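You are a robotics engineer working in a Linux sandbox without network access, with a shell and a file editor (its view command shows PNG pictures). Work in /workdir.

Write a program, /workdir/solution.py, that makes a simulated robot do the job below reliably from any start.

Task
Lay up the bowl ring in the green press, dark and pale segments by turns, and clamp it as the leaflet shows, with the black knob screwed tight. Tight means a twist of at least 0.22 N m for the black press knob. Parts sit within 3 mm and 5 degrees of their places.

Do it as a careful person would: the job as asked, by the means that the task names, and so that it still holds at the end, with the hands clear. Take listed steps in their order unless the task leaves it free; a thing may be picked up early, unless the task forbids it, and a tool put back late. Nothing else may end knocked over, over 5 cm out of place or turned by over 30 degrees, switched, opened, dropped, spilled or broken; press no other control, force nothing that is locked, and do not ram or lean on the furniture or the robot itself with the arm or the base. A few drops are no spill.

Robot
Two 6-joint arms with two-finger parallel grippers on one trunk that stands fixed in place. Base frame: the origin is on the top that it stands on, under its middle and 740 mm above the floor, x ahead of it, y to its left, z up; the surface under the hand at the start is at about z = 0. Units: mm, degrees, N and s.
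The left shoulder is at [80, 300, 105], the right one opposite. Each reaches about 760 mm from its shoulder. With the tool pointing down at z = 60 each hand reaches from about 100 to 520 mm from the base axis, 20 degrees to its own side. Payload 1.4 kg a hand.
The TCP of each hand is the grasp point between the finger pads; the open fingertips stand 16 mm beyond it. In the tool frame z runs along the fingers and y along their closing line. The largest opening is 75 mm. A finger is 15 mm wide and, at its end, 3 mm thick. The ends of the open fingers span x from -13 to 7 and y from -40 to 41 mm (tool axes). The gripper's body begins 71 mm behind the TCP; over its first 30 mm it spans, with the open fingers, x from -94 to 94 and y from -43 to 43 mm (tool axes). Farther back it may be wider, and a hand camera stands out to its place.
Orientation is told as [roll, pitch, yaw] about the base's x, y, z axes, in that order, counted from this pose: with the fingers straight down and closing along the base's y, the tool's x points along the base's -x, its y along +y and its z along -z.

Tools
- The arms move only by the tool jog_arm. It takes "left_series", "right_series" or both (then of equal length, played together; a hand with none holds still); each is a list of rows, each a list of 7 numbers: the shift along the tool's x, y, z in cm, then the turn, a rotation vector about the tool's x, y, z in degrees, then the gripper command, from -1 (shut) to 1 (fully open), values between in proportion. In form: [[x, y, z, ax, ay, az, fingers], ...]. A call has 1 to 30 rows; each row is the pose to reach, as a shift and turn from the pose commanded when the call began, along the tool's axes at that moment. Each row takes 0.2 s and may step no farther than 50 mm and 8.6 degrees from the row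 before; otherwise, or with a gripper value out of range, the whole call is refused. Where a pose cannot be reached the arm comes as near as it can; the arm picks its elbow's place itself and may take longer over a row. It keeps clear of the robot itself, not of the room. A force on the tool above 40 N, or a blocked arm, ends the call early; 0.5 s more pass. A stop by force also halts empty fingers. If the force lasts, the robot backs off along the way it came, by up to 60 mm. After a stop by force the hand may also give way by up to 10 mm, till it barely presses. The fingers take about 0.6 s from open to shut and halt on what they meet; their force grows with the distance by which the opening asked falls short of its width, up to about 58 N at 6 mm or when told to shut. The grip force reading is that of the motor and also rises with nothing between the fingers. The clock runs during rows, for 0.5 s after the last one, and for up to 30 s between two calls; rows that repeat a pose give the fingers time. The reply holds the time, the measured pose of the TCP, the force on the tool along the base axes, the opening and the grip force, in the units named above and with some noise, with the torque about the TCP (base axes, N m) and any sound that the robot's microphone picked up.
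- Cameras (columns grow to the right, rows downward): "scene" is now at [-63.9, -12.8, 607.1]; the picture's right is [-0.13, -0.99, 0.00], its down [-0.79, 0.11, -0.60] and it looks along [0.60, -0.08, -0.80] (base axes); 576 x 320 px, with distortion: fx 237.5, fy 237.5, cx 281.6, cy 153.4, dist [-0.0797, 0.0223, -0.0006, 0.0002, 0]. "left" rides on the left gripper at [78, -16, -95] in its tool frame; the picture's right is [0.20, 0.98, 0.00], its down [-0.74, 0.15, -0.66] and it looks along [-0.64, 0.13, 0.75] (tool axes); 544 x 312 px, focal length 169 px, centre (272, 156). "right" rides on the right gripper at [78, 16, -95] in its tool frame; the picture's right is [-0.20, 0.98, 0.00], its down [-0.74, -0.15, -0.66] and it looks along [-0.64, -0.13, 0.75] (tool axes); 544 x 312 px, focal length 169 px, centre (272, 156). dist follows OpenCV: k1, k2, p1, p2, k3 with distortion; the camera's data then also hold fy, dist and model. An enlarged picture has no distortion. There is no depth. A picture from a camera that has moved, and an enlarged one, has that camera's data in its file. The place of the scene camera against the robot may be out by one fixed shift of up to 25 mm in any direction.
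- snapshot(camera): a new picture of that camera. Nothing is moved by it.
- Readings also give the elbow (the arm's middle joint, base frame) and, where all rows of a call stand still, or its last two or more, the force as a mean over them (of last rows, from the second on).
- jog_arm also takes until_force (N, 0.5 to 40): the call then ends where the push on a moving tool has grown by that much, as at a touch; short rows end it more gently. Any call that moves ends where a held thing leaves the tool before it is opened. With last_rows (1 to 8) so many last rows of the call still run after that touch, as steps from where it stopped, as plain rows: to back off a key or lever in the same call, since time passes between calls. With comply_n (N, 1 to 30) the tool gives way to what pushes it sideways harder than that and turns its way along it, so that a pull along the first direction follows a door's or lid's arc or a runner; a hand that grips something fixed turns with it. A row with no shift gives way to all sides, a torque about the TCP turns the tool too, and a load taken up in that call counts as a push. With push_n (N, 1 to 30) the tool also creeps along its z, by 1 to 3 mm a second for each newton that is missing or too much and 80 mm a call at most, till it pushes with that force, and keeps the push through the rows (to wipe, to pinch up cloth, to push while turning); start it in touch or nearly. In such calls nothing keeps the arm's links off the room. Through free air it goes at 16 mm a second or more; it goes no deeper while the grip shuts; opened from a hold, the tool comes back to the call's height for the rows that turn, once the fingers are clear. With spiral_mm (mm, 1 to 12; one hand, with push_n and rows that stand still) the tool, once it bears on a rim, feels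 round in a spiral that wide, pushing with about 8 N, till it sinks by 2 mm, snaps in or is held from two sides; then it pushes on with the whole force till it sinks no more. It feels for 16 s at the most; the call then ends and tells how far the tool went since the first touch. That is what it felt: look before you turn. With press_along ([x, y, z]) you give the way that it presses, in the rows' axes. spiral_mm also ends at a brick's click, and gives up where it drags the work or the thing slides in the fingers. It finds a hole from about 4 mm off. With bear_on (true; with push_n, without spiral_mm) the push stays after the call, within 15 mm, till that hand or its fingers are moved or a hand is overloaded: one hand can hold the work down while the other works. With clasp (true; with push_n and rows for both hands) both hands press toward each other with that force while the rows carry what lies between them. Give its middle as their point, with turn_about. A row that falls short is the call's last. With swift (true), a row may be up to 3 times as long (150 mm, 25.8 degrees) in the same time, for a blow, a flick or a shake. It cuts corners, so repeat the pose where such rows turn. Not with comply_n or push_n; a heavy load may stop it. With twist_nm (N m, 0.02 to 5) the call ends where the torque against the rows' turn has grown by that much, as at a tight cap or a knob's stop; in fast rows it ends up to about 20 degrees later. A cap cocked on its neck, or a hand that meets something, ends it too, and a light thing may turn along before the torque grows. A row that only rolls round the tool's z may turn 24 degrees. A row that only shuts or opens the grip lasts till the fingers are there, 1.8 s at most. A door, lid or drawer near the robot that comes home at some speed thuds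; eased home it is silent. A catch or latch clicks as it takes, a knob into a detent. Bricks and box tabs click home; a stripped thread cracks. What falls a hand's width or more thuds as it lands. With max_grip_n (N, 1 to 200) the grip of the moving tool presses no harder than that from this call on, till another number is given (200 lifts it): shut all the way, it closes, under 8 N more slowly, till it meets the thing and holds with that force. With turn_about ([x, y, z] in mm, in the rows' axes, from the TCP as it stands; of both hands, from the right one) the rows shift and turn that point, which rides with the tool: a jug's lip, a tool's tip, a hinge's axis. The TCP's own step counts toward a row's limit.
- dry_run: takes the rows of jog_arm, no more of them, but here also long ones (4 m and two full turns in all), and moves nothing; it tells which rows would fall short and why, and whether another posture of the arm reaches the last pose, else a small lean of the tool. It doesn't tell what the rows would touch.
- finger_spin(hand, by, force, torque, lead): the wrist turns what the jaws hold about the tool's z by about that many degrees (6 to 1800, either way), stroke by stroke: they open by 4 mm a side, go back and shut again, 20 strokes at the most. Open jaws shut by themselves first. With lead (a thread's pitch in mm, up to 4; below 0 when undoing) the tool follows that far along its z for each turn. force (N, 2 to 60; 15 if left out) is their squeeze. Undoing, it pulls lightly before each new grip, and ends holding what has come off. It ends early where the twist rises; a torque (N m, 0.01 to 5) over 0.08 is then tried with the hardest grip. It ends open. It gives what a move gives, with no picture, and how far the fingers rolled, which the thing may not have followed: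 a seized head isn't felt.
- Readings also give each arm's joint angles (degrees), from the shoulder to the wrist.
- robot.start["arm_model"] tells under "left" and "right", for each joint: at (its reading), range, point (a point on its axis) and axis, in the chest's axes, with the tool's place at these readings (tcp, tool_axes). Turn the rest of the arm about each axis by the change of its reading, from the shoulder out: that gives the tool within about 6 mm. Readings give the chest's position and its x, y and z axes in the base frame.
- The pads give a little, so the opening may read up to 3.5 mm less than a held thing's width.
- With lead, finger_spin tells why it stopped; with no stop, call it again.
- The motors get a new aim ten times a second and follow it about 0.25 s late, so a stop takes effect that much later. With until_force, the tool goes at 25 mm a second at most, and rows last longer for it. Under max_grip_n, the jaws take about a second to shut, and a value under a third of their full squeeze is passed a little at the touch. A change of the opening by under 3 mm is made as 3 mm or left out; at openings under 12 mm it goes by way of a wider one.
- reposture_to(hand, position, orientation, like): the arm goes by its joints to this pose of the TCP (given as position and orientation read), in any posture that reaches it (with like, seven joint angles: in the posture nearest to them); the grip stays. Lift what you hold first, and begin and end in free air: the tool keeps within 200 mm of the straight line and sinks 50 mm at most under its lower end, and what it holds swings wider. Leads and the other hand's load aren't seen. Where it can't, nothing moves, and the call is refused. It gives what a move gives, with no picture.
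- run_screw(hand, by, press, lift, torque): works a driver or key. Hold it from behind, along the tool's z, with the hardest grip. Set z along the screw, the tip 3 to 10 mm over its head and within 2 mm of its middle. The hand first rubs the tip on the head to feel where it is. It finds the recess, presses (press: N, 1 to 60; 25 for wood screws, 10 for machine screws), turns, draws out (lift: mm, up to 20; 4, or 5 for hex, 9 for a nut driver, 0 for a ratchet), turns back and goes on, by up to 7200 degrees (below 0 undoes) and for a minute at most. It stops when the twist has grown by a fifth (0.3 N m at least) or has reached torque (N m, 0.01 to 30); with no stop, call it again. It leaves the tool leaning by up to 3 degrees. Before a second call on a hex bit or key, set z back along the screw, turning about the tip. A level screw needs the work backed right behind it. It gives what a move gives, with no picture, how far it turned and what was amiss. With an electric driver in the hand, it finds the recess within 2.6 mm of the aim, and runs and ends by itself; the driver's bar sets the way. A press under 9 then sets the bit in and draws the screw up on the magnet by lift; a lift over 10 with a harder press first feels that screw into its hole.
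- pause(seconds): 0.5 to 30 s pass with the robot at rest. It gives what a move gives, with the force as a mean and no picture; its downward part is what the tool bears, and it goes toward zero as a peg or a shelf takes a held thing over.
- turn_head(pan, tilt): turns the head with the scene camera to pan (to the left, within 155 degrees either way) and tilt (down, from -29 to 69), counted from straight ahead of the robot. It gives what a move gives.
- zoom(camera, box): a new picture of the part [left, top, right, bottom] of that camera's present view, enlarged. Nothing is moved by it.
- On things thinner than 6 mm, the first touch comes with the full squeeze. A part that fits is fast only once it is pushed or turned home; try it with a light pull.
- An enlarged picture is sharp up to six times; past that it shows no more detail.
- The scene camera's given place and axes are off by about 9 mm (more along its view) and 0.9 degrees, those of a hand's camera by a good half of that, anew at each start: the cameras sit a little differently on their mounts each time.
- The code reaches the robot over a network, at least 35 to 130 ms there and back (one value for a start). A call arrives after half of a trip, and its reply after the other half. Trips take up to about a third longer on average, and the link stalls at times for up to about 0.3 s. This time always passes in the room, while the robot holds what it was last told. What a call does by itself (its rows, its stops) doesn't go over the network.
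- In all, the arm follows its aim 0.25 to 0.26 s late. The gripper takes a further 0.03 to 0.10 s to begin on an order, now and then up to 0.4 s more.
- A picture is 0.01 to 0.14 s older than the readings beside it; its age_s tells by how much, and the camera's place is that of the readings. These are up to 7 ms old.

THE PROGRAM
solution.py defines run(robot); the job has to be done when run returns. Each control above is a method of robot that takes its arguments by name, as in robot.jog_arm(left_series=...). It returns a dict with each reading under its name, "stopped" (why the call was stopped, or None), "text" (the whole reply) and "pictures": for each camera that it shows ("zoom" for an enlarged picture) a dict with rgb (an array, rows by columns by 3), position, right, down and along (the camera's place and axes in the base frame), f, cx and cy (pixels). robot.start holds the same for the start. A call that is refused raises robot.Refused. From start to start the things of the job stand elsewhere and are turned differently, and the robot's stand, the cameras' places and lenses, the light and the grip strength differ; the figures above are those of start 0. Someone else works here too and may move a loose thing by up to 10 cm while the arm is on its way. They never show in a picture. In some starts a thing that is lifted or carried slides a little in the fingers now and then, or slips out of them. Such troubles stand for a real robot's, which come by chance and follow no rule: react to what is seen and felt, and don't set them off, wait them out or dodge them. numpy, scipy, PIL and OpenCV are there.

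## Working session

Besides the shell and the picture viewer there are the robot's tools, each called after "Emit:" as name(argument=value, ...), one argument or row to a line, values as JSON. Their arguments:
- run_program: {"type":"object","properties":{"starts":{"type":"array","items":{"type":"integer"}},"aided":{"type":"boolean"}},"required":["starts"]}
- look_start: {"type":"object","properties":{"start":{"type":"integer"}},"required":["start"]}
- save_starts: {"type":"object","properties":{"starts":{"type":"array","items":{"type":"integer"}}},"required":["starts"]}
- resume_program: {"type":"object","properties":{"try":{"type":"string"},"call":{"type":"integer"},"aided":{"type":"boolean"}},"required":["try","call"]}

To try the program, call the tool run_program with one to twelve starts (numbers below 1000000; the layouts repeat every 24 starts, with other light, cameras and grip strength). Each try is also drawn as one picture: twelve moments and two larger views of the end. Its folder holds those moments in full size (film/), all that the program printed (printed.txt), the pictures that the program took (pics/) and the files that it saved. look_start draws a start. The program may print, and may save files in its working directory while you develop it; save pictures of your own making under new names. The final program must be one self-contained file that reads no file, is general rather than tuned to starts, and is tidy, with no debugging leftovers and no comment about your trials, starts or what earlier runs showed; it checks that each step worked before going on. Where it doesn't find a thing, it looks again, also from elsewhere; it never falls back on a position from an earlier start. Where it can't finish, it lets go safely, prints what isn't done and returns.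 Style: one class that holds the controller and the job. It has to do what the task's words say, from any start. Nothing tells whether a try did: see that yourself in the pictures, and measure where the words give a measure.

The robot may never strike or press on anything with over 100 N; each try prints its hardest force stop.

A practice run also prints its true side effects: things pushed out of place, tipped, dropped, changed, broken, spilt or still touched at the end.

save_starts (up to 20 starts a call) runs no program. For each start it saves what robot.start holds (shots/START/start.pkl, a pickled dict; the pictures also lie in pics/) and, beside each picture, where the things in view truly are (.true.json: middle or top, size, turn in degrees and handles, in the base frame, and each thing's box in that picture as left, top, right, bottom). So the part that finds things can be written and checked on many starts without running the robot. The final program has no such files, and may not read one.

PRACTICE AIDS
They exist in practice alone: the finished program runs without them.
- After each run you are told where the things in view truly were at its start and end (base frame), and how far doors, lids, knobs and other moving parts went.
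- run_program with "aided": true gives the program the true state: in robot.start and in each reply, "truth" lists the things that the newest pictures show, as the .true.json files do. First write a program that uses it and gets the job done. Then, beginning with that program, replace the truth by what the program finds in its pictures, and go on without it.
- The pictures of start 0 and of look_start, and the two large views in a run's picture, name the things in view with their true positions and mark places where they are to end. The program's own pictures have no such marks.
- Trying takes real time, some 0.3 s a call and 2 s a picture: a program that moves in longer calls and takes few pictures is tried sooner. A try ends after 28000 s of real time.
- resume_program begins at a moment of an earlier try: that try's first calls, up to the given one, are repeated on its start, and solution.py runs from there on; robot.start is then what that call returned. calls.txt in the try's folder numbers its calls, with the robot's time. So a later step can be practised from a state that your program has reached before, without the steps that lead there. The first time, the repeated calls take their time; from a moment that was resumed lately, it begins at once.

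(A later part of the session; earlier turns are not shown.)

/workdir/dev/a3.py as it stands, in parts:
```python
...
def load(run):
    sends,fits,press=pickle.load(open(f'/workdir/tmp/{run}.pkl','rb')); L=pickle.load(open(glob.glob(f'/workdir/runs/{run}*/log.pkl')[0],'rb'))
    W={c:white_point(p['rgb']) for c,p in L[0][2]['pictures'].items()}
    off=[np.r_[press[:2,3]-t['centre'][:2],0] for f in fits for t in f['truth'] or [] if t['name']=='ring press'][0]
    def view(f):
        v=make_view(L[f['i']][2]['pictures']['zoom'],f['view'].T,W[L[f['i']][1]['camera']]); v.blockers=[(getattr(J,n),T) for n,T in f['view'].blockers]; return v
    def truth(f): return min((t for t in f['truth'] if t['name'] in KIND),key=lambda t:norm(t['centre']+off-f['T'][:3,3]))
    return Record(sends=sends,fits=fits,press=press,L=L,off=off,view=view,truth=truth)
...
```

```bash
cd /workdir; cat src/70_job.py
```

```text
    # --------------------------------------------------------------------------------- handling

    def _candidates(self, kind):
        """The likeliest loose parts of a kind, no more than are still wanted."""
        return sorted((part for part in self.loose if part.kind == kind), key=lambda part: -part.merit)[:self._missing(kind)]

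    def _look_at(self, arm, point, radius, kind):
        """Renew the loose parts round a point with a hand's camera, if the arm can get a view of it."""
        for distance in (230, 300, 380):
            choices = np.array(self._viewpoints(arm, point, distance, 30))
            if len(choices):
                slant = tilt(unit((self._tool(arm, choices) @ arm.mount)[:, :3, 3] - point))
                arm.grip = 75.0
                self._travel(arm, choices[np.argmin(slant + 0.3 * abs(choices - arm.joints).max(1))], hold=4)
                self._inspect(arm, point, radius, kind)
                return

    def _find(self, kind):
        """Loose parts of a kind. If none is known, look with the scene camera and then with the hands."""
        for offset in (0, -35):
            if not self._candidates(kind):
                self._survey()
            patches = [self.board[:3, 3] + [x + offset, y + offset, 20] for x in (-140, 90) for y in (-340, -110, 110, 340)]
            for patch in sorted(patches, key=lambda patch: -abs(patch[1])):
                if not self._candidates(kind):
                    arm = min(self.arms, key=lambda arm: norm(SHOULDER[arm.side] - patch) - 150 * (arm is self.main))
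                    self._calibrate(arm)
                    self._look_at(arm, patch, 130, kind)
        if not self._candidates(kind):
            raise RuntimeError(f'no {NAMES[kind]} was found')
        return self._candidates(kind)

    def _approach(self, kind):
        """Choose a part and a grip and bring the hand over it. The plan rests on a look from there."""
        parts, watcher = self._find(kind), None
        for looks in range(5):
            plan = self._plan(parts, self._places(kind))
            if plan is None:
                self.loose = [part for part in self.loose if not any(part is other for other in parts)]
                raise InterruptedError(f'no way to take the {NAMES[kind]} as it was seen')
            arm, spot = plan.arm, plan.part.T[:3, 3]
            self._calibrate(arm)
            hover = self._raised(arm, plan.tool, 30, back=25)
            if arm is watcher and abs(hover - arm.joints).max() < 12 * looks ** 2:
                return plan
            arm.grip = 75.0
            self._travel(arm, hover, hold=3)
            arm.fix = np.eye(4)
            self._inspect(arm, spot, SOLIDS[kind].radius + 30, kind)
            parts = [part for part in self.loose if part.kind == kind and part.seen and norm(part.T[:3, 3] - spot) < 35]
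            if not parts:
                self.loose = [part for part in self.loose if part is not plan.part]
                self._look_at(arm, spot, 130, kind)
                raise InterruptedError(f'the {NAMES[kind]} is not where it was')
            watcher = arm
        raise InterruptedError(f'no steady view of the {NAMES[kind]}')

    def _take(self, plan):
        """Pinch a part as planned and lift it."""
        arm, tip = plan.arm, shift(TIP * Z)
        before = self._raised(arm, plan.tool, 6, back=20)
        arm.grip = min(75.0, plan.opening)
        self._travel(arm, before, hold=1)
        self._settle(arm, self._tool(arm, before), tip, (3, 6, 3), tries=2)
        self._glide(arm, plan.tool, hold=1)
        self._settle(arm, plan.tool, tip, (1.6, 1.6, 2), tries=4)
        miss = difference(plan.tool @ tip, self._tool(arm) @ tip)
        print('  take', plan.part.kind, plan.width, miss)
        self.loose = [part for part in self.loose if part is not plan.part]
        if norm(miss[:2]) < 4 and -4 < miss[2] < 7:
            self._set_grip(arm, 0, rows=4)
        if abs(arm.opening - plan.width + 1.5) > 4.5 or arm.grip:
            print('  opening', arm.opening)
            self._let_go(arm, plan.opening)
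            self._look_at(arm, plan.part.T[:3, 3], 130, plan.part.kind)
            raise InterruptedError(f'the fingers missed the {NAMES[plan.part.kind]}')
        off = difference(inv(self._tool(arm)) @ plan.tool @ plan.held, plan.held) * [1, 0, 1, 0, 1, 0]
        arm.load = Record(kind=plan.part.kind, T=plan.part.T, width=arm.opening, held=nudged(plan.held, off))
        if plan.part.kind == 'plate' and self.plate_rest is None:
            self.plate_rest = plan.part.T
        self._glide(arm, shift(30 * Z) @ self._tool(arm))
        self._check_load(arm)

    @staticmethod
    def _check_load(arm):
        if arm.opening < arm.load.width - 6:
            raise InterruptedError(f'the {NAMES[arm.load.kind]} slipped out of the fingers')

    def _let_go(self, arm, opening):
        """Take the strain off, open the fingers and draw them away."""
        self._steer(arm, [arm.joints])
        self._set_grip(arm, opening)
        arm.load = None
        self._glide(arm, shift(22 * Z) @ self._tool(arm) @ shift(-8 * Z))

    def _sight_load(self, arm):
        """Measure how the part sits in the fingers. Returns its pose as the camera has it."""
        self._check_load(arm)
        load = arm.load
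        middle = (self._tool(arm) @ load.held)[:3, 3]
        view = self._hand_view(arm, np.vstack([self._around(middle + up * Z, SOLIDS[load.kind].radius + 4) for up in (-10, 10)]))
        tool = self._tool(arm)
        fit = fit_held(view, load.kind, tool, load.held)
        print('  load', load.kind, round(fit.support, 2), fit.count, difference(inv(tool) @ fit.T, load.held))
        if fit.support < 0.5:
            raise InterruptedError(f'the {NAMES[load.kind]} does not sit in the fingers as it should')
        load.held = inv(tool) @ fit.T
        return inv(view.T) @ fit.T

    def _press_view(self, arm):
        centre = self.press[:3, 3]
        return self._hand_view(arm, np.vstack([self._around(centre + PRESS_FLOOR * Z, PRESS_RADIUS), centre + (STUD_TOP + 8) * Z]))

    def _sight_both(self, arm):
        """Measure the load and the press from one stand of the hand, so that its own errors cancel."""
        in_camera = self._sight_load(arm)
        view = self._press_view(arm)
        view.blockers.append((OPAQUE[arm.load.kind], view.T @ in_camera))
        before = view.T
        seen = self._sight_press(arm, view)
        print('  press', seen, difference(view.T, before))
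        arm.load.held = nudged(arm.mount, arm.model[6:12]) @ in_camera

    def _set_down(self, arm):
        """Put the load on a free spot of the board, after a look at that spot."""
        load, looked_at = arm.load, None
        for _ in range(4):
            rest = self._plan_rest(arm, load, load.held[None], [load.width], np.zeros(1), arm.joints[5:])
            if not rest:
                raise RuntimeError(f'there is no room to set the {NAMES[load.kind]} down')
            _, tool, final, _ = rest
            if looked_at is not None and norm(final[:3, 3] - looked_at) < 25:
                break
            self._travel(arm, self._raised(arm, tool, 55), hold=3)
            self._check_load(arm)
            looked_at = final[:3, 3]
            self._inspect(arm, looked_at, SOLIDS[load.kind].radius + 50, None)
        with suppress(InterruptedError):
            self._sight_load(arm)
        _, tool, final, _ = self._plan_rest(arm, load, load.held[None], [load.width], np.zeros(1), arm.joints[5:]) or rest
        self._travel(arm, self._raised(arm, tool, 18))
        self._glide(arm, shift(3 * Z) @ tool, hold=1)
        self._lean(arm, min(self._tool(arm)[2, 3] - tool[2, 3], 8) + 4)
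        print('  down', difference(tool, self._tool(arm)), round(tilt(-tool[:3, 2])))
        self._check_load(arm)
        if self._tool(arm)[2, 3] > tool[2, 3] + 11:
            raise InterruptedError('something lies in the way')
        self._let_go(arm, load.width + 16)
        self.loose.append(Record(kind=load.kind, T=final, merit=GOOD_MERIT[load.kind], seen=False))
        self.transfers += 1

    def _lean(self, arm, depth, aside=np.zeros(3)):
        """Aim the load so much lower by the shoulder, and aside by the wrist. What it meets holds it back softly."""
        J = jacobian(lambda q: self._tool(arm, q) @ arm.load.held, arm.joints)[[0, 1, 5], 3:]
        change = np.r_[0, 0, 0, solve(J.T @ J + 0.05 * np.eye(3), J.T @ aside)] + self._dip(arm, self._tool(arm), depth)
        lead = self._friction(arm, arm.joints) * np.sign(change) * ramp(abs(change), 0.1, 0.25)
        self._steer(arm, [arm.joints + change + lead], hold=1)

    def _goal(self, arm, place):
        """The tool's pose that has the load at a place, as it now sits in the fingers."""
        kind, held = arm.load.kind, arm.load.held
        tools = self._tools_at(kind, place, held)
        joints = self._joints_for(arm, tools)
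        costs = self._place_costs(arm, kind, tools) + abs(joints[:, 5] - arm.joints[5]) / 100
        index, _ = self._cheapest(costs, lambda i: 0 if self._room(tools[i], arm.load.width + 6) > -1 else np.inf)
        if index is None:
            raise InterruptedError(f'the {NAMES[kind]} cannot go to its place in this grip')
        return tools[index]

    def _seat(self, arm, place):
        """Seat the segment in the hand in the press's trough.

        It comes down just inside its place, on the low inner step, and slides outward till it drops
        in against the higher rim. Between neighbours it first comes in from outside, like a wedge.
        """
        outward, load = place[:3, 0], arm.load
        between = any(norm((part.T - place)[:2, 3]) < 55 for part in self.placed + self.loose)

        def miss(label=None):
            error = difference(self._tool(arm) @ load.held, goal @ load.held)
            if label:
                print('   ', label, error[:3] @ place[:3, :3], error[3:] @ place[:3, :3])
            return error[:3] @ place[:3, :3]

        for _ in range(3):
            self._travel(arm, self._raised(arm, shift(18 * between * outward) @ self._goal(arm, place), 32), hold=4)
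            self._sight_both(arm)
            goal = self._goal(arm, place)
            inside = self._tool(arm, self._joints_for(arm, shift(2 * Z - 0.6 * outward) @ goal) + self._dip(arm, goal, -6))
            if between:
                self._settle(arm, shift(18 * outward + 24 * Z) @ inside, load.held, (2.5, 8, 2), tries=3)
                self._glide(arm, shift(18 * outward) @ inside, hold=1)
                self._settle(arm, shift(18 * outward) @ inside, load.held, (1.5, 1.5, 1.2), tries=4)
            if not between or miss()[2] < 13:
                self._glide(arm, inside, hold=1)
                self._settle(arm, inside, load.held, (0.8 if between else 0.6, 2, 1), tries=4 if between else 6)
                self._lean(arm, min(miss('inside')[2], 11) + 2.5)
                for push in (3.5, 7, -5, 7):
                    out, aside, up = miss()
                    if up > 7:
                        break
                    self._lean(arm, up + 3, (push - out) * outward - aside * place[:3, 1])
                    if miss('after')[2] < 1.5 and push > 0:
                        break
            self._check_load(arm)
            if miss()[2] < 2.2:
                break
            self._glide(arm, shift(30 * Z) @ self._tool(arm))
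        else:
            raise InterruptedError('the segment does not go down into the trough')
        self._let_go(arm, 32)
        self._note_placed(load.kind, place)

    def _note_placed(self, kind, place):
        self.placed.append(Record(kind=kind, T=place, checked=SOLIDS[kind] is not SEGMENT))
        self.transfers = 0

    def _review(self):
        """Look at the ring from three sides. Segments that do not sit in the trough count as loose again."""
        arm, target, views, been = self.main, self.press[:3, 3] + PRESS_FLOOR * Z, [], [Z]
        arm.grip = 75.0
        choices = np.array([joints for distance in (220, 280) for joints in self._viewpoints(arm, target, distance, 25)])
        sides = (self._tool(arm, choices) @ arm.mount)[:, :3, 3] - target
        for _ in range(3):
            novelty = norm(unit(sides)[:, None] - been, axis=2).min(1).clip(0, 0.75)
            best = np.argmax(novelty - abs(choices - arm.joints).max(1) / 1000 - norm(sides, axis=1) / 600)
            been.append(unit(sides[best]))
            self._travel(arm, choices[best], hold=4)
            view = self._press_view(arm)
            if self._sight_press(arm, view):
                view.blockers += [(PRESS, self.press)] + [(SEGMENT, part.T) for part in self.placed]
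                views.append(view)
        print('  views', len(views), np.array(been[1:]).ravel())
        if len(views) < 2:
            raise InterruptedError('the ring could not be made out')
        for part in self.placed:
            others = [Record(**vars(view) | {'blockers': [b for b in view.blockers if b[1] is not part.T]}) for view in views]
            fit = fit_pose(others, SEGMENT, part.T, [2, 2, 2, 6, 6, 4], [6, 3, 2.5, 2.5])
            error = difference(fit.T, part.T)
            part.checked = fit.support > 0.6 and norm(error[:2]) < 2.8 and error[2] < 1.3 and norm(error[3:]) < 3.5
            print('  review', part.kind, round(fit.support, 2), fit.count, error[:3] @ part.T[:3, :3], error[3:] @ part.T[:3, :3], part.checked)
            if not part.checked:
                self.loose.append(Record(kind=part.kind, T=fit.T, merit=2, seen=False))
        self.placed = [part for part in self.placed if part.checked]

    def _find_stud(self, arm, place):
        """Set the hole of the part in the hand on the stud's tip. Returns the pose in which it is to end.

        The joints have more play than the hole has round the tip, so the last word is the camera's.
        """
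        load, top = arm.load, self._stack_height()
        self._travel(arm, self._raised(arm, shift((STUD_TOP + 8 - top) * Z) @ self._goal(arm, place), 12), hold=4)
        self._sight_both(arm)
        seat = self._goal(arm, place) @ load.held
        mouth = inv(seat) @ shift([*place[:2, 3], top])

        def miss():
            return (self._tool(arm) @ load.held @ mouth)[:3, 3] - [*place[:2, 3], STUD_TOP]

        self._glide(arm, shift((STUD_TOP + 5 - top) * Z) @ seat @ inv(load.held), hold=1)
        for aside in np.vstack([[0, 0], [0, 0], polygon(1.4, 4), polygon(2.4, 6, 30)]):
            for _ in range(4):
                above = shift([*aside, STUD_TOP + 4 - top]) @ seat @ inv(load.held)
                self._settle(arm, above, load.held @ mouth, (0.4, 2, 5), tries=5)
                before = miss()
                self._sight_both(arm)
                print('    aimed', aside, before, miss())
                if norm(miss()[:2] - aside) < 0.7:
                    break
            self._lean(arm, miss()[2] + 7)
            print('    leaned', miss())
            if miss()[2] < -2.5:
                return seat
            self._lean(arm, -4)
        raise InterruptedError(f'the {NAMES[load.kind]} did not find the stud')

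    def _thread(self, arm, place):
        """Slide the plate or the collar in the hand down the stud."""
        load, seat = arm.load, self._find_stud(arm, place)
        for depth in (1, 6, 12):
            self._glide(arm, shift(-depth * Z) @ seat @ inv(load.held), hold=1)
            self._lean(arm, 5)
            self._check_load(arm)
            print('    lowered', difference(self._tool(arm) @ load.held, seat))
            if (self._tool(arm) @ load.held)[2, 3] < seat[2, 3] + 6:
                break
        else:
            self._glide(arm, shift((STUD_TOP + 8 - self._stack_height()) * Z) @ seat @ inv(load.held))
            raise InterruptedError(f'the {NAMES[load.kind]} does not slide down the stud')
        self._let_go(arm, load.width + 16)
        self._note_placed(load.kind, place)
        self._glide(arm, shift(25 * Z) @ self._tool(arm))

    def _swing(self, arm, height, way):
        """The joint angles that swing the hand round the stud, clockwise for way 1, in steps of
        7.5 degrees and as far as they go. The knob in its grip is at the given height."""
        knob = self._tool(arm) @ arm.load.held
        yaws = np.degrees(np.arctan2(knob[1, 0], knob[0, 0])) - way * 7.5 * np.arange(33)
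        joints = self._joints_for(arm, shift([*self.press[:2, 3], height]) @ turn(np.outer(yaws, Z)) @ inv(arm.load.held))
        return joints[:1 + np.cumprod(leeway(joints[1:]) > -1).sum()]

    def _stroke(self, arm, height):
        """Turn the knob in the fingers as far as the wrist goes, or till it is tight. Returns the angle.

        The twist is read at rest, between short moves.
        """
        path, start = self._swing(arm, height, 1)[1:], self._tool(arm)
        while len(path) and arm.twist < TIGHTENING:
            steps = 6 if arm.twist < 0.17 else 2
            self._follow(arm, path[:steps])
            path = path[steps:]
        return (30 - difference(self._tool(arm), start)[5]) % 360 - 30

    def _screw(self, arm, place):
        """Screw down the knob, which the hand holds on the stud's tip, stroke by stroke."""
        load, travel, turned = arm.load, THREAD_TOP - self._stack_height(), 0
        load.held = load.held @ turn(np.degrees(np.arctan2(-load.held[1, 0], load.held[1, 1])) * Z)
        for _ in range(70):
            height = place[2, 3] + max(0, travel - THREAD_PITCH * turned / 360)
            try:
                turned += self._stroke(arm, height - (3 if turned < 400 else 1))
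                print('    stroke', round(turned), arm.twist, arm.joints, arm.opening, self.robot.t)
                if arm.twist >= TIGHTENING:
                    break
                self._set_grip(arm, 68)
                load.held = pose(DOWN, [-6, 0, 1])
                back = self._swing(arm, height, -1)
                self._follow(arm, back[:1 + (len(back) - 1) // 8 * 8], hold=1)  # its six lobes repeat every 8 steps
                self._set_grip(arm, 0, rows=2)
            except InterruptedError as trouble:
                print(f'Turning on: {trouble}.')
                self._get_in_step(arm)
        tight = arm.twist >= TIGHTENING
        self._let_go(arm, 68)
        self._glide(arm, shift(25 * Z) @ self._tool(arm))
        if not tight or turned < 0.7 * 360 * travel / THREAD_PITCH:
            raise RuntimeError('the knob did not screw down tight')
        self._note_placed('knob', place)

    def _empty_hand(self, arm):
        """Set down what a hand still holds, or look for what it has lost."""
        if arm.load:
            self._get_in_step(arm)
            self._set_grip(arm, 0)
            if arm.opening > arm.load.width - 6:
                self._glide(arm, shift(30 * Z) @ self._tool(arm))
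                self._set_down(arm)
            else:
                self._let_go(arm, 20)
                self._survey()

    def _lower_load(self, arm):
        """The last resort: lower what a hand still holds onto what lies under it, and let go."""
        if arm.load:
            self._get_in_step(arm)
            T = self._tool(arm) @ arm.load.held
            self._glide(arm, shift((self._ground(T[:3, 3]) - lowest(SOLIDS[arm.load.kind], T)) * Z) @ self._tool(arm))
            self._let_go(arm, arm.load.width + 16)

    def mark(self, label):
        pass

    def _step(self, kind):
        """Bring one part of a kind to its place, or into a better position for that."""
        for arm in self.arms:
            self._empty_hand(arm)
        if self.main is None:
            self._find_board()
            self.main = min(self.arms, key=lambda arm: norm(SHOULDER[arm.side][:2] - self.press[:2, 3]))
            self._survey()
        self._calibrate(self.main)
        if any(not part.checked and part.kind != kind for part in self.placed):
            self._review()
            return
        plan = self._approach(kind)
        print(kind, plan.arm.side, plan.part.T[:3, 3].round(), 'direct' if plan.place is not None else 'transfer', round(plan.cost, 1), round(tilt(-plan.tool[:3, 2])), getattr(self.robot, 't', 0))
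        self._take(plan)
        if plan.place is None:
            self._set_down(plan.arm)
        elif SOLIDS[kind] is SEGMENT:
            self._seat(plan.arm, plan.place)
        elif kind == 'knob':
            self._find_stud(plan.arm, plan.place)
            self.mark('onknob')
            self._screw(plan.arm, plan.place)
        else:
            self._thread(plan.arm, plan.place)

    def _assemble(self):
        """Bring the parts to their places in the leaflet's order."""
        for _ in range(45):
            kind = next(filter(self._missing, SOLIDS), None)
            if kind is None:
                return
            try:
                self.mark(kind)
                self._step(kind)
            except (InterruptedError, self.robot.Refused) as trouble:
                print(f'Starting this step afresh: {trouble}.')
        raise RuntimeError('too many steps went amiss')

    def do(self):
        try:
            self._assemble()
        except RuntimeError as trouble:
            print(f'Giving up: {trouble}.')
        for arm in self.arms:
            for step in (self._empty_hand, self._lower_load, self._park):
                with suppress(RuntimeError, InterruptedError, self.robot.Refused):
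                    step(arm)
        undone = [f'{self._missing(kind)} x {NAMES[kind]}' for kind in SOLIDS if self._missing(kind)]
        print('Not done: ' + ', '.join(undone) + '.' if undone else 'The ring is laid up and clamped.')


def run(robot):
    BowlRingJob(robot).do()
```

```bash
cd /workdir; sed -n 190,245p src/50_class.py
```

```text
        step = difference(goal, here)
        count = int(max(norm(step[:3]) / 10, norm(step[3:]) / 6)) + 1
        ends = arm.joints, self._raised(arm, shift(-20 * Z) @ goal, 20)
        share = np.arange(1, count + 1)[:, None] / count
        path = self._joints_for(arm, nudged(here, share * step))
        self._follow(arm, np.where(leeway(path)[:, None] > -0.5, path, ends[0] + share * (ends[1] - ends[0])), hold)

    def _set_grip(self, arm, opening, rows=3):
        arm.grip = float(np.clip(opening, 0, 75))
        self._steer(arm, [arm.joints], hold=rows - 1)

    def _obstacles(self):
        return [(BOARD, self.board), (PRESS, self.press)] + [(SOLIDS[p.kind], p.T) for p in self.loose + self.placed]

    def _room(self, tool, opening, load=None, ignore=None):
        """How far the gripper at a pose, with a (solid, pose in the tool) as its load, is from all else."""
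        hand = [(FINGER, tool @ finger) for finger in finger_poses(opening)] + [(BODY, tool)]
        hand += [(load[0], tool @ load[1])] if load else []
        points = np.vstack([moved(T, solid.points[::1 + len(solid.points) // 350]) for solid, T in hand])
        things = [thing for thing in self._obstacles() if ignore is None or thing[1] is not ignore.T]
        stud = self.press[:3, 3] + np.outer([STUD_TOP - 4, STUD_TOP - 20], Z)
        return min(points[:, 2].min(), distance_to(things, points), distance_to(hand, stud) - STUD_RADIUS,
                   self._room_behind(points))

    def _room_behind(self, points):
        """The leaflet and other people's things stand behind the board; no part of the hand goes there."""
        local = moved(inv(self.board), points)
        return (BOARD_SIZE[0] / 2 + 42 + 0.2 * local[:, 2] - local[:, 0]).min()

    def _travel(self, arm, goal, hold=0):
        """Go to these joint angles through free air, the shoulder lifting the hand over what is in the way."""
        for other in self.arms:
            if other is not arm:
                self._park(other)
        self._get_in_step(arm)
        load = arm.load and (SOLIDS[arm.load.kind], arm.load.held)

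        def room(joints):
            return self._room(self._tool(arm, joints), max(arm.opening, arm.grip), load)

        ends = self._tool(arm, np.linspace(arm.joints, goal, 9))
        steps = difference(ends[1:], ends[:-1])
        count = int(np.maximum(norm(steps[:, :3], axis=1) / 40, norm(steps[:, 3:], axis=1) / 7.5).sum()) + 1
        share = np.linspace(0, 1, count + 1)
        wanted = np.minimum(22, min(room(arm.joints), room(goal)) - 1 + 5 * np.minimum(share, 1 - share) * count)
        for tuck in (0, 8, 16):
            path = arm.joints + np.outer(share, goal - arm.joints) + tuck * np.outer(np.sin(np.pi * share), [0, -1, 1.2, 0, 0, 0])
            corners = moved(self._tool(arm, path), np.vstack([BODY.pieces[0], [0, 0, TIP]]))
            if count < 3 or self._room_behind(corners[1:-1].reshape(-1, 3)) > min(10, wanted[0]):
                break
        lift = np.zeros(count + 1)
        for i in range(1, count):
            while lift[i] < 30 and room(path[i] - lift[i] * SHOULDER_JOINT) < wanted[i]:
                lift[i] += 2
        lift = (lift - 3 * np.maximum(abs(np.arange(count + 1)[:, None] - np.arange(count + 1)) - 1, 0)).max(1)
        path = list(path - np.outer(lift, SHOULDER_JOINT)) + [goal] * bool(lift[-1])
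```

```bash
cd /workdir; cat dev/ed.py dev/harness.py dev/main_harness.py dev/t7.py dev/rep.py dev/t14.py dev/dv.py; ls runs dev
```

```text
class F:
    def __init__(s,name): s.p='/workdir/src/'+name; s.s=open(s.p).read()
    def rep(s,a,b,cnt=1):
        assert s.s.count(a)>=1,a
        assert cnt!=1 or s.s.count(a)==1,('many',a)
        s.s=s.s.replace(a,b); return s
    def between(s,a,b,new):
        i=s.s.index(a); k=s.s.index(b,i); s.s=s.s[:i]+new+s.s[k:]; return s
    def save(s): open(s.p,'w').write(s.s)
"""dev harness: records every call, so that a run can be replayed offline"""
import sys,pickle,time,traceback; sys.path.insert(0,'/workdir/dev')
import numpy as np
np.set_printoptions(precision=1,suppress=True,linewidth=200)
class Rec:
    def __init__(s,robot): s._r=robot; s.start=robot.start; s.Refused=robot.Refused; s.log=[('start',{},robot.start)]; s.t=0; s.truth=robot.start.get('truth')
    def __getattr__(s,name):
        def f(**k):
            r=getattr(s._r,name)(**k); s.log.append((name,k,r)); s.t=r.get('t',s.t); s.truth=r.get('truth',s.truth); return r
        return f
    def save(s): pickle.dump(s.log,open('log.pkl','wb'))
class Done(BaseException): pass
class Replay:
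    class Refused(Exception): pass
    def __init__(s,run):
        import glob; s.log=pickle.load(open(glob.glob(f'/workdir/runs/{run}*/log.pkl')[0],'rb')); s.start=s.log[0][2]; s.i=0; s.t=0; s.truth=s.start.get('truth')
    def __getattr__(s,name):
        def f(**k):
            s.i+=1
            if s.i>=len(s.log) or s.log[s.i][0]!=name: raise Done(f'{s.i} {name}')
            r=s.log[s.i][2]; s.t=r.get('t',s.t); s.truth=r.get('truth',s.truth); return r
        return f
def keep_code():
    import shutil; shutil.copy('/workdir/dev/job.py','job_used.py')
def load_code(run):
    import glob,importlib.util
    sp=importlib.util.spec_from_file_location('job',glob.glob(f'/workdir/runs/{run}*/job_used.py')[0]); m=importlib.util.module_from_spec(sp); sys.modules['job']=m; sp.loader.exec_module(m); return m
import sys; sys.path.insert(0,'/workdir/dev')
from harness import *
import job,os,json
def run(robot):
    R=Rec(robot); keep_code(); cfg=json.load(open('/workdir/dev/cfg.json')); sys.stdout=open('out.txt','w',buffering=1)
    try:
        if cfg.get('state'):
            j=job.BowlRingJob.__new__(job.BowlRingJob); j.__dict__.update(pickle.load(open(cfg['state'],'rb'))); j.robot=R
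            base=int(cfg['state'].split('_')[-1][:-4]); json.dump(cfg,open('cfg.json','w'))
        else: j=job.BowlRingJob(R); base=0
        def mark(label):
            d={k:v for k,v in vars(j).items() if k not in('robot','mark')}; pickle.dump(d,open(f'state_{label}_{base+len(R.log)-1}.pkl','wb'))
        j.mark=mark
        try:
            if cfg.get('code'): exec(open(cfg['code']).read(),dict(vars(job),j=j,R=R))
            elif cfg.get("state"): j.do()
            else: j.do()
        except RuntimeError as e: print('END',e)
        except BaseException: print(traceback.format_exc()); raise
    finally: R.save(); sys.stdout=sys.__stdout__
# planner feasibility on all layouts, from surveys of the saved starts' truth (approximate attitudes)
from dv import *
import json,glob
def world(s):
    st=pickle.load(open(f'/workdir/shots/{s}/start.pkl','rb')); j=J.BowlRingJob(Record(start=st)); th={}
    for f in glob.glob(f'/workdir/shots/{s}/pics/*.true.json'):
        for t in json.load(open(f))['things']: th[t['name'],tuple(t['centre'])]=t
    c=[t['centre'] for t in th.values() if 'plate' in t['name']]; p=[t['centre'] for t in th.values() if t['name']=='ring press']
    c=np.array(c[0])-[90,-200,0] if c else np.array(p[0]); c[2]=0
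    j.press=shift(c); j.board=shift(c+[30,0,0]); j.main=min(j.arms,key=lambda a:norm(SHOULDER[a.side][:2]-c[:2]))
    for t in th.values():
        if t['name'] not in KIND: continue
        k=KIND[t['name']]; loc=np.array(t['centre'])-j.board[:3,3]; out=np.sign(loc[0])*X if abs(loc[0])-170>abs(loc[1])-350 else np.sign(loc[1])*Y
        R=turn((t['yaw']+90)*Z); tl=t['tilt']
        if k in('dark','pale') and tl>50: R=R@turn(90*(1 if t['centre'][0]%2 else -1)*Y); tl=abs(tl-90)
        T=shift(t['centre'])@turn(tl*np.cross(Z,out))@R
        j.loose.append(Record(kind=k,T=T,seen=True,merit=2))
    for a in j.arms: a.parked=True; a.model[:6]=np.random.default_rng(s+seed).normal(0,1.8,6)*(seed>0)
    return j
seed=int(sys.argv[1])
for s in map(int,sys.argv[2:]) if sys.argv[2:] else range(24):
    j=world(s); out=[]; t0=time.time()
    for kind in('dark','pale','plate','collar','knob'):
        for it in range(14):
            parts=[p for p in j.loose if p.kind==kind]
            if not parts: break
            p=j._plan(parts,j._places(kind))
            if not p: out.append(f'!{kind}{[q.T[:3,3].round().tolist() for q in parts]}'); break
            tl=tilt(-p.tool[:3,2])
            if p.place is None: r=j._plan_rest(p.arm,p.part,p.held[None],[p.width],np.zeros(1),j._joints_for(p.arm,p.tool)[5:]); out.append(f"{p.arm.side[0].upper()}{tl:.0f}>{tilt(-r[1][:3,2]):.0f}"+("?" if p.cost>24 else "")); p.part.T=r[2]; j.transfers+=1
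            else: j.transfers=0; out.append(kind[0]+(f'{tl:.0f}' if tl>5 else '')+(f'({p.cost:.0f})' if p.cost>4 else '')); j.loose=[q for q in j.loose if q is not p.part]; j.placed.append(Record(kind=kind,T=p.place,checked=True))
    print(s,' '.join(out),f'{time.time()-t0:.0f}s',flush=True)
"""replay a run with its own code; collects aims and joints -> /workdir/tmp/aims_<run>.pkl"""
import sys; sys.path.insert(0,'/workdir/dev')
from harness import *
import io,contextlib
def replay(run,hook=None,quiet=True):
    m=load_code(run); R=Replay(run); j=m.BowlRingJob(R); D=[]
    send=j._send
    def _send(arm,aims):
        q0,a0=arm.joints.copy(),arm.aim.copy()
        try: send(arm,aims)
        finally: D.append(dict(i=R.i,t=R.t,side=arm.side,q0=q0,a0=a0,aims=np.array(aims),q=arm.joints.copy(),load=arm.load and arm.load.kind,caller=[f.name for f in traceback.extract_stack()[-6:-1]],F=R.log[R.i][2][arm.side+'_ft_force']))
    j._send=_send
    if hook: hook(m,j,R)
    try:
        with contextlib.redirect_stdout(io.StringIO() if quiet else sys.stdout): j.do()
    except Done as e: print('done',e)
    return m,j,R,D
if __name__=='__main__':
    for run in sys.argv[1:]:
        m,j,R,D=replay(run); pickle.dump(D,open(f'/workdir/tmp/aims_{run}.pkl','wb')); print(run,len(D),R.i,len(R.log),[a.model.round(1) for a in j.arms if a.sightings])
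from dv import *
np.set_printoptions(precision=1,suppress=True,linewidth=220,floatmode='fixed')
D=pickle.load(open(f'/workdir/tmp/aims_{sys.argv[1]}.pkl','rb')); t0,t1=map(float,sys.argv[2:4])
for d in D:
    if t0<=d['t']<=t1:
        A=d['aims']; c=[x for x in d['caller'] if x not in('_steer','_send')][-2:]
        fl='flick '+str(A[-2]-A[-1]) if c[-1]=='_settle' else 'aim   '+str(A[-1]-d['q0'])
        print(d['i'],'%.0f'%d['t'],'/'.join(c).ljust(18),len(A),fl,'moved',d['q']-d['q0'],'q',d['q'])
"""dev drawing + dataset helpers"""
import sys,pickle,time; sys.path.insert(0,'/workdir/dev')
import numpy as np, cv2
import job as J
from job import *
np.set_printoptions(precision=2,suppress=True,linewidth=200)
def rgb_of(v): return v.rgb.astype(np.uint8)
def draw(v,solid,T,img=None,sc=1,col=(255,0,255)):
    if img is None: img=cv2.resize(rgb_of(v),None,fx=sc,fy=sc,interpolation=cv2.INTER_CUBIC)
    idx,_=visible_edges(v,solid,T)
    for x in (project(v,moved(T,solid.points[idx]))+.5)*sc-.5: cv2.circle(img,(int(round(x[0]*16)),int(round(x[1]*16))),10,col,-1,cv2.LINE_AA,4)
    return img
def crop(v,solid,T,size=200,text=''):
    c=project(v,T[None,:3,3])[0]; r=solid.radius*1.35*v.f/norm(T[:3,3]-v.T[:3,3]); k=size/2/r
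    img=cv2.warpAffine(rgb_of(v),np.array([[k,0,size/2-k*c[0]],[0,k,size/2-k*c[1]]]),(size,size),flags=cv2.INTER_CUBIC)
    idx,_=visible_edges(v,solid,T)
    for x in (project(v,moved(T,solid.points[idx]))-c)*k+size/2: cv2.circle(img,(int(round(x[0]*16)),int(round(x[1]*16))),9,(255,0,255),-1,cv2.LINE_AA,4)
    cv2.putText(img,text,(2,11),0,.38,(0,0,0),3); cv2.putText(img,text,(2,11),0,.38,(255,255,0),1); return img
def sheet(ims,cols,fn='/workdir/tmp/m.png'):
    h=max(i.shape[0] for i in ims); w=max(i.shape[1] for i in ims)
    ims=[cv2.copyMakeBorder(i,0,h-i.shape[0],0,w-i.shape[1],0) for i in ims]; ims=list(ims)+[ims[0]*0]*(-len(ims)%cols)
    cv2.imwrite(fn,np.vstack([np.hstack(ims[i:i+cols]) for i in range(0,len(ims),cols)])[...,::-1])
KIND={'walnut segment':'dark','maple segment':'pale','clear press plate':'plate','brass collar':'collar','black press knob':'knob'}
def data007(starts=(2,8,10,22,9,12,13,16)):
    for s in starts:
        L=pickle.load(open(f'/workdir/runs/007_start{s}/log.pkl','rb')); W={c:white_point(p['rgb']) for c,p in L[0][2]['pictures'].items()}; op={}
        for nm,k,r,t in L:
            for h in('left','right'):
                if h+'_opening' in r: op[h]=r[h+'_opening']
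            if nm=='zoom':
                p=r['pictures']['zoom']; v=make_view(p,camera_pose(p),W[k['camera']]); v.cam=k['camera']; v.s=s; v.tag=t; v.truth=r.get('truth'); v.free=np.ones(v.size[::-1],np.uint8)
                if v.cam!='scene':
                    import kin
                    Xc=inv(kin.Tread(L[0][2],v.cam))@camera_pose(L[0][2]['pictures'][v.cam]); v.tool=v.T@inv(Xc)
                    v.blockers=[(FINGER,v.tool@f) for f in finger_poses(op[v.cam])]
                    v.free=1-cv2.dilate(silhouette(v,v.blockers),np.ones((31,31),np.uint8))
                yield v
def saved_view(d):
    v=make_view(d['pic'],d['T'],d['white'][d['cam']]); v.free=d['free'].copy(); v.blockers=[(FINGER,T) for T in d['fingers']]; return v
dev:
__pycache__
a1.py
a2.py
a3.py
a4.py
an1.py
an2.py
an3.py
b1.py
b2.py
b3.py
cfg.json
dv.py
e1.py
e2.py
e3.py
e4.py
e5.py
ed.py
fing.py
harness.py
job.py
kin.py
look7.py
look8.py
main_harness.py
pressgeo.py
pressgeo2.py
r1.py
r2.py
rec.py
rep.py
stat1.py
t1.py
t10.py
t11.py
t12.py
t13.py
t14.py
t15.py
t16.py
t17.py
t18.py
t19.py
t2.py
t20.py
t3.py
t4.py
t5.py
t6.py
t7.py
t8.py
t9.py
v1.py
v2.py
v3.py
v4.py
vis0.py

runs:
003_start2
004_start0
005_start0
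005_start8
006_start0
006_start8
007_start10
007_start12
007_start13
007_start16
007_start2
007_start22
007_start8
007_start9
008_start4
009_start0
009_start10
009_start2
009_start8
010_start0
011_start0
012_start4
012_start9
013_start12
013_start4
014_start0
014_start12
014_start4
015_start4
016_start4
017_start4
018_start4
019_start0
019_start10
019_start12
019_start13
019_start17
019_start2
019_start22
019_start8
020_start2
```

```bash
cd /workdir/dev; cat t11.py; cat t17.py | head -40; cat t16.py; export OMP_NUM_THREADS=1; python - <<'E'
import pickle,re,collections
for run in ('019_start10','019_start2','019_start13'):
    L=pickle.load(open(f'/workdir/runs/{run}/log.pkl','rb')); C=collections.Counter()
    for i,(n,k,r) in enumerate(L):
        if n=='jog_arm':
            t=r['text']; h=t.split('\n')[0][:400]
            key=re.sub(r'[-\d.]+','#',h)[:160]
            if C[key]==0: print(run,i,repr(r['stopped']),h)
            C[key]+=1
    print(list(L[5][2].keys()))
E
```

```text
from dv import *
import glob,re,collections
for run in sorted(glob.glob('/workdir/runs/019_*')):
    L=pickle.load(open(f'{run}/log.pkl','rb')); c=collections.defaultdict(list)
    for i,(nm,k,r) in enumerate(L[1:],1):
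        if nm in('jog_arm','reposture_to'):
            head=r['text'].split('t: ')[0].strip() if not r['text'].startswith('t:') else ''
            head=' '.join(l for l in r['text'].split('\n') if not re.match(r'^(t|left_|right_|chest|head pan)',l))
            c[re.sub(r'-?[\d.]+','#',head)[:420]].append((i,round(r['t'])))
    print(run[-11:])
    for h,v in c.items(): print('   ',len(v),v[:6],h)
from dv import *
ims=[]
for run in('019_start22','019_start8','019_start0','019_start12'):
  for d in pickle.load(open(f'/workdir/tmp/views_{run}.pkl','rb')):
    for k,T,mer in d['new']:
        if k=='collar' or norm(T[:2,3]-d['press'][:2,3])<90:
            v=saved_view(d); ims.append(crop(v,SOLIDS[k],T,230,f"{run[9:]} {d['i']} {mer:.2f} z{T[2,3]:.0f} t{tilt(abs(T[:3,2])):.0f} d{norm(T[:3,3]-v.T[:3,3]):.0f}"))
sheet(ims,5)
# keep all hand views used by _search with their outcome
from rep import *
from dv import crop,sheet,cv2
import copy
for run in sys.argv[1:]:
    V=[]
    def hook(m,j,R):
        s0=j._search
        def search(view,middle,size,kinds,close):
            old=list(j.loose); free=view.free.copy(); bl=list(view.blockers); s0(view,middle,size,kinds,close)
            if close:
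                new=[(p.kind,p.T,p.merit) for p in j.loose if not any(p is o for o in old)]
                V.append(dict(i=R.i,t=R.t,T=view.T,cam=R.log[R.i][1]['camera'],pic=R.log[R.i][2]['pictures']['zoom'],white=j.white,free=free,fingers=[b[1] for b in bl],middle=middle,size=size,kinds=list(kinds),new=new,old=[(p.kind,p.T,p.merit,p.seen) for p in old],placed=[(p.kind,p.T) for p in j.placed],press=j.press,board=j.board,truth=R.truth))
        j._search=search
    m,j,R,D=replay(run,hook); pickle.dump(V,open(f'/workdir/tmp/views_{run}.pkl','wb'))
019_start10 2 None t: 3.5
['stopped', 'text', 't', 'left_position', 'left_orientation', 'left_ft_force', 'left_wrist_torque', 'left_opening', 'left_finger_force', 'left_joint angles', 'left_elbow', 'right_position', 'right_orientation', 'right_ft_force', 'right_wrist_torque', 'right_opening', 'right_finger_force', 'right_joint angles', 'right_elbow', 'chest position', 'chest axes', 'head pan, tilt', 'truth', 'pictures']
019_start2 2 None t: 3.7
['stopped', 'text', 't', 'left_position', 'left_orientation', 'left_ft_force', 'left_wrist_torque', 'left_opening', 'left_finger_force', 'left_joint angles', 'left_elbow', 'right_position', 'right_orientation', 'right_ft_force', 'right_wrist_torque', 'right_opening', 'right_finger_force', 'right_joint angles', 'right_elbow', 'chest position', 'chest axes', 'head pan, tilt', 'truth', 'pictures']
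019_start13 2 None t: 3.5
['stopped', 'text', 't', 'left_position', 'left_orientation', 'left_ft_force', 'left_wrist_torque', 'left_opening', 'left_finger_force', 'left_joint angles', 'left_elbow', 'right_position', 'right_orientation', 'right_ft_force', 'right_wrist_torque', 'right_opening', 'right_finger_force', 'right_joint angles', 'right_elbow', 'chest position', 'chest axes', 'head pan, tilt', 'truth', 'pictures']
```

```bash
cd /workdir/dev; export OMP_NUM_THREADS=1; python t11.py | cut -c1-520 | awk '!s[$0]++' | head -50
```

```text
/019_start0
    2 [(1, 1), (3, 4)] 
    24 [(2, 4), (126, 163), (128, 165), (130, 168), (132, 171), (134, 175)] left joints allow a turn about the tool's z of: [#, #]
    401 [(4, 7), (18, 25), (20, 28), (22, 30), (24, 34), (26, 39)] right joints allow a turn about the tool's z of: [#, #]
019_start10
    5 [(1, 1), (3, 4), (192, 258), (208, 281), (256, 356)] 
    216 [(2, 4), (18, 21), (20, 23), (22, 26), (24, 28), (26, 31)] left joints allow a turn about the tool's z of: [#, #]
    1 [(4, 7)] right joints allow a turn about the tool's z of: [#, #]
    3 [(191, 257), (207, 280), (255, 355)] left joints allow a turn about the tool's z of: [#, #] stopped in row # (left hand): the held thing left the tool; the commanded pose is now the measured one
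    1 [(297, 417)] left joints allow a turn about the tool's z of: [#, #] stops so far: #, the hardest at # N stopped in row # (left hand): the force on the tool passed its limit at # N (the readings are from after the stop); the commanded pose is now the measured one
    1 [(298, 418)] stops so far: #, the hardest at # N
    27 [(299, 421), (304, 431), (306, 433), (307, 434), (308, 435), (309, 436)] left joints allow a turn about the tool's z of: [#, #] stops so far: #, the hardest at # N
    12 [(316, 446), (323, 461), (329, 467), (330, 468), (331, 468), (333, 474)] left hand out of reach, approached as far as the arm can: row # (row #: the arm would meet the robot's body; short by # mm and # degrees) left joints allow a turn about the tool's z of: [#, #] stops so far: #, the hardest at # N
    1 [(348, 491)] left hand out of reach, approached as far as the arm can: row # (row #: the arm would meet the robot's body; short by # mm and # degrees) left joints allow a turn about the tool's z of: [#, #] stops so far: #, the hardest at # N stopped in row # (left hand): the force on the tool passed its limit at # N (the readings are from after the stop); the commanded pose is now the measured one
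019_start12
    2 [(1, 1), (3, 5)] 
    22 [(2, 4), (126, 187), (128, 190), (130, 193), (132, 196), (134, 200)] left joints allow a turn about the tool's z of: [#, #]
    381 [(4, 7), (18, 28), (20, 30), (22, 33), (24, 36), (26, 40)] right joints allow a turn about the tool's z of: [#, #]
019_start13
    5 [(1, 1), (3, 4), (173, 238), (235, 331), (254, 365)] 
    1 [(2, 4)] left joints allow a turn about the tool's z of: [#, #]
    296 [(4, 7), (18, 20), (20, 22), (22, 24), (24, 27), (26, 30)] right joints allow a turn about the tool's z of: [#, #]
    3 [(172, 237), (234, 330), (253, 365)] right joints allow a turn about the tool's z of: [#, #] stopped in row # (right hand): the held thing left the tool; the commanded pose is now the measured one
    1 [(391, 567)] right joints allow a turn about the tool's z of: [#, #] stops so far: #, the hardest at # N stopped in row # (right hand): the force on the tool passed its limit at # N (the readings are from after the stop); the commanded pose is now the measured one
    14 [(392, 570), (415, 603), (505, 743), (524, 778), (543, 812), (562, 846)] stops so far: #, the hardest at # N
    238 [(393, 571), (395, 574), (396, 575), (397, 577), (398, 578), (399, 579)] right joints allow a turn about the tool's z of: [#, #] stops so far: #, the hardest at # N
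    13 [(414, 602), (504, 743), (523, 777), (542, 811), (561, 845), (581, 882)] right joints allow a turn about the tool's z of: [#, #] stops so far: #, the hardest at # N stopped in row # (right hand): the held thing left the tool; the commanded pose is now the measured one
    8 [(633, 977), (635, 980), (637, 984), (639, 987), (641, 992), (643, 1000)] left joints allow a turn about the tool's z of: [#, #] stops so far: #, the hardest at # N
019_start17
    6 [(1, 1), (3, 4), (239, 323), (255, 346), (298, 414), (328, 458)] 
    546 [(2, 4), (18, 23), (20, 26), (22, 28), (24, 31), (26, 36)] left joints allow a turn about the tool's z of: [#, #]
    4 [(238, 322), (254, 346), (297, 413), (327, 457)] left joints allow a turn about the tool's z of: [#, #] stopped in row # (left hand): the held thing left the tool; the commanded pose is now the measured one
/019_start2
    692 [(2, 4), (18, 22), (20, 25), (22, 28), (24, 30), (26, 35)] left joints allow a turn about the tool's z of: [#, #]
    1 [(240, 322)] left hand out of reach, approached as far as the arm can: row # (row #: the arm would meet the robot's body; short by # mm and # degrees) left joints allow a turn about the tool's z of: [#, #]
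    9 [(252, 335), (253, 336), (257, 346), (260, 348), (263, 349), (266, 351)] left hand out of reach, approached as far as the arm can: row # (row #: joint # at its end (# is at the shoulder); short by # mm and # degrees) left joints allow a turn about the tool's z of: [#, #]
    3 [(271, 357), (272, 358), (275, 360)] left hand out of reach, approached as far as the arm can: row # (row #: joint #, # at its end (# is at the shoulder); short by # mm and # degrees) left joints allow a turn about the tool's z of: [#, #]
019_start22
    790 [(2, 4), (18, 22), (20, 24), (22, 26), (24, 29), (26, 31)] left joints allow a turn about the tool's z of: [#, #]
    18 [(4, 7), (878, 980), (880, 983), (882, 986), (884, 989), (886, 992)] right joints allow a turn about the tool's z of: [#, #]
/019_start8
    3 [(1, 1), (3, 4), (699, 856)] 
    592 [(2, 4), (18, 20), (20, 22), (22, 25), (24, 27), (26, 32)] left joints allow a turn about the tool's z of: [#, #]
    1 [(698, 855)] left joints allow a turn about the tool's z of: [#, #] stopped in row # (left hand): the held thing left the tool; the commanded pose is now the measured one
```

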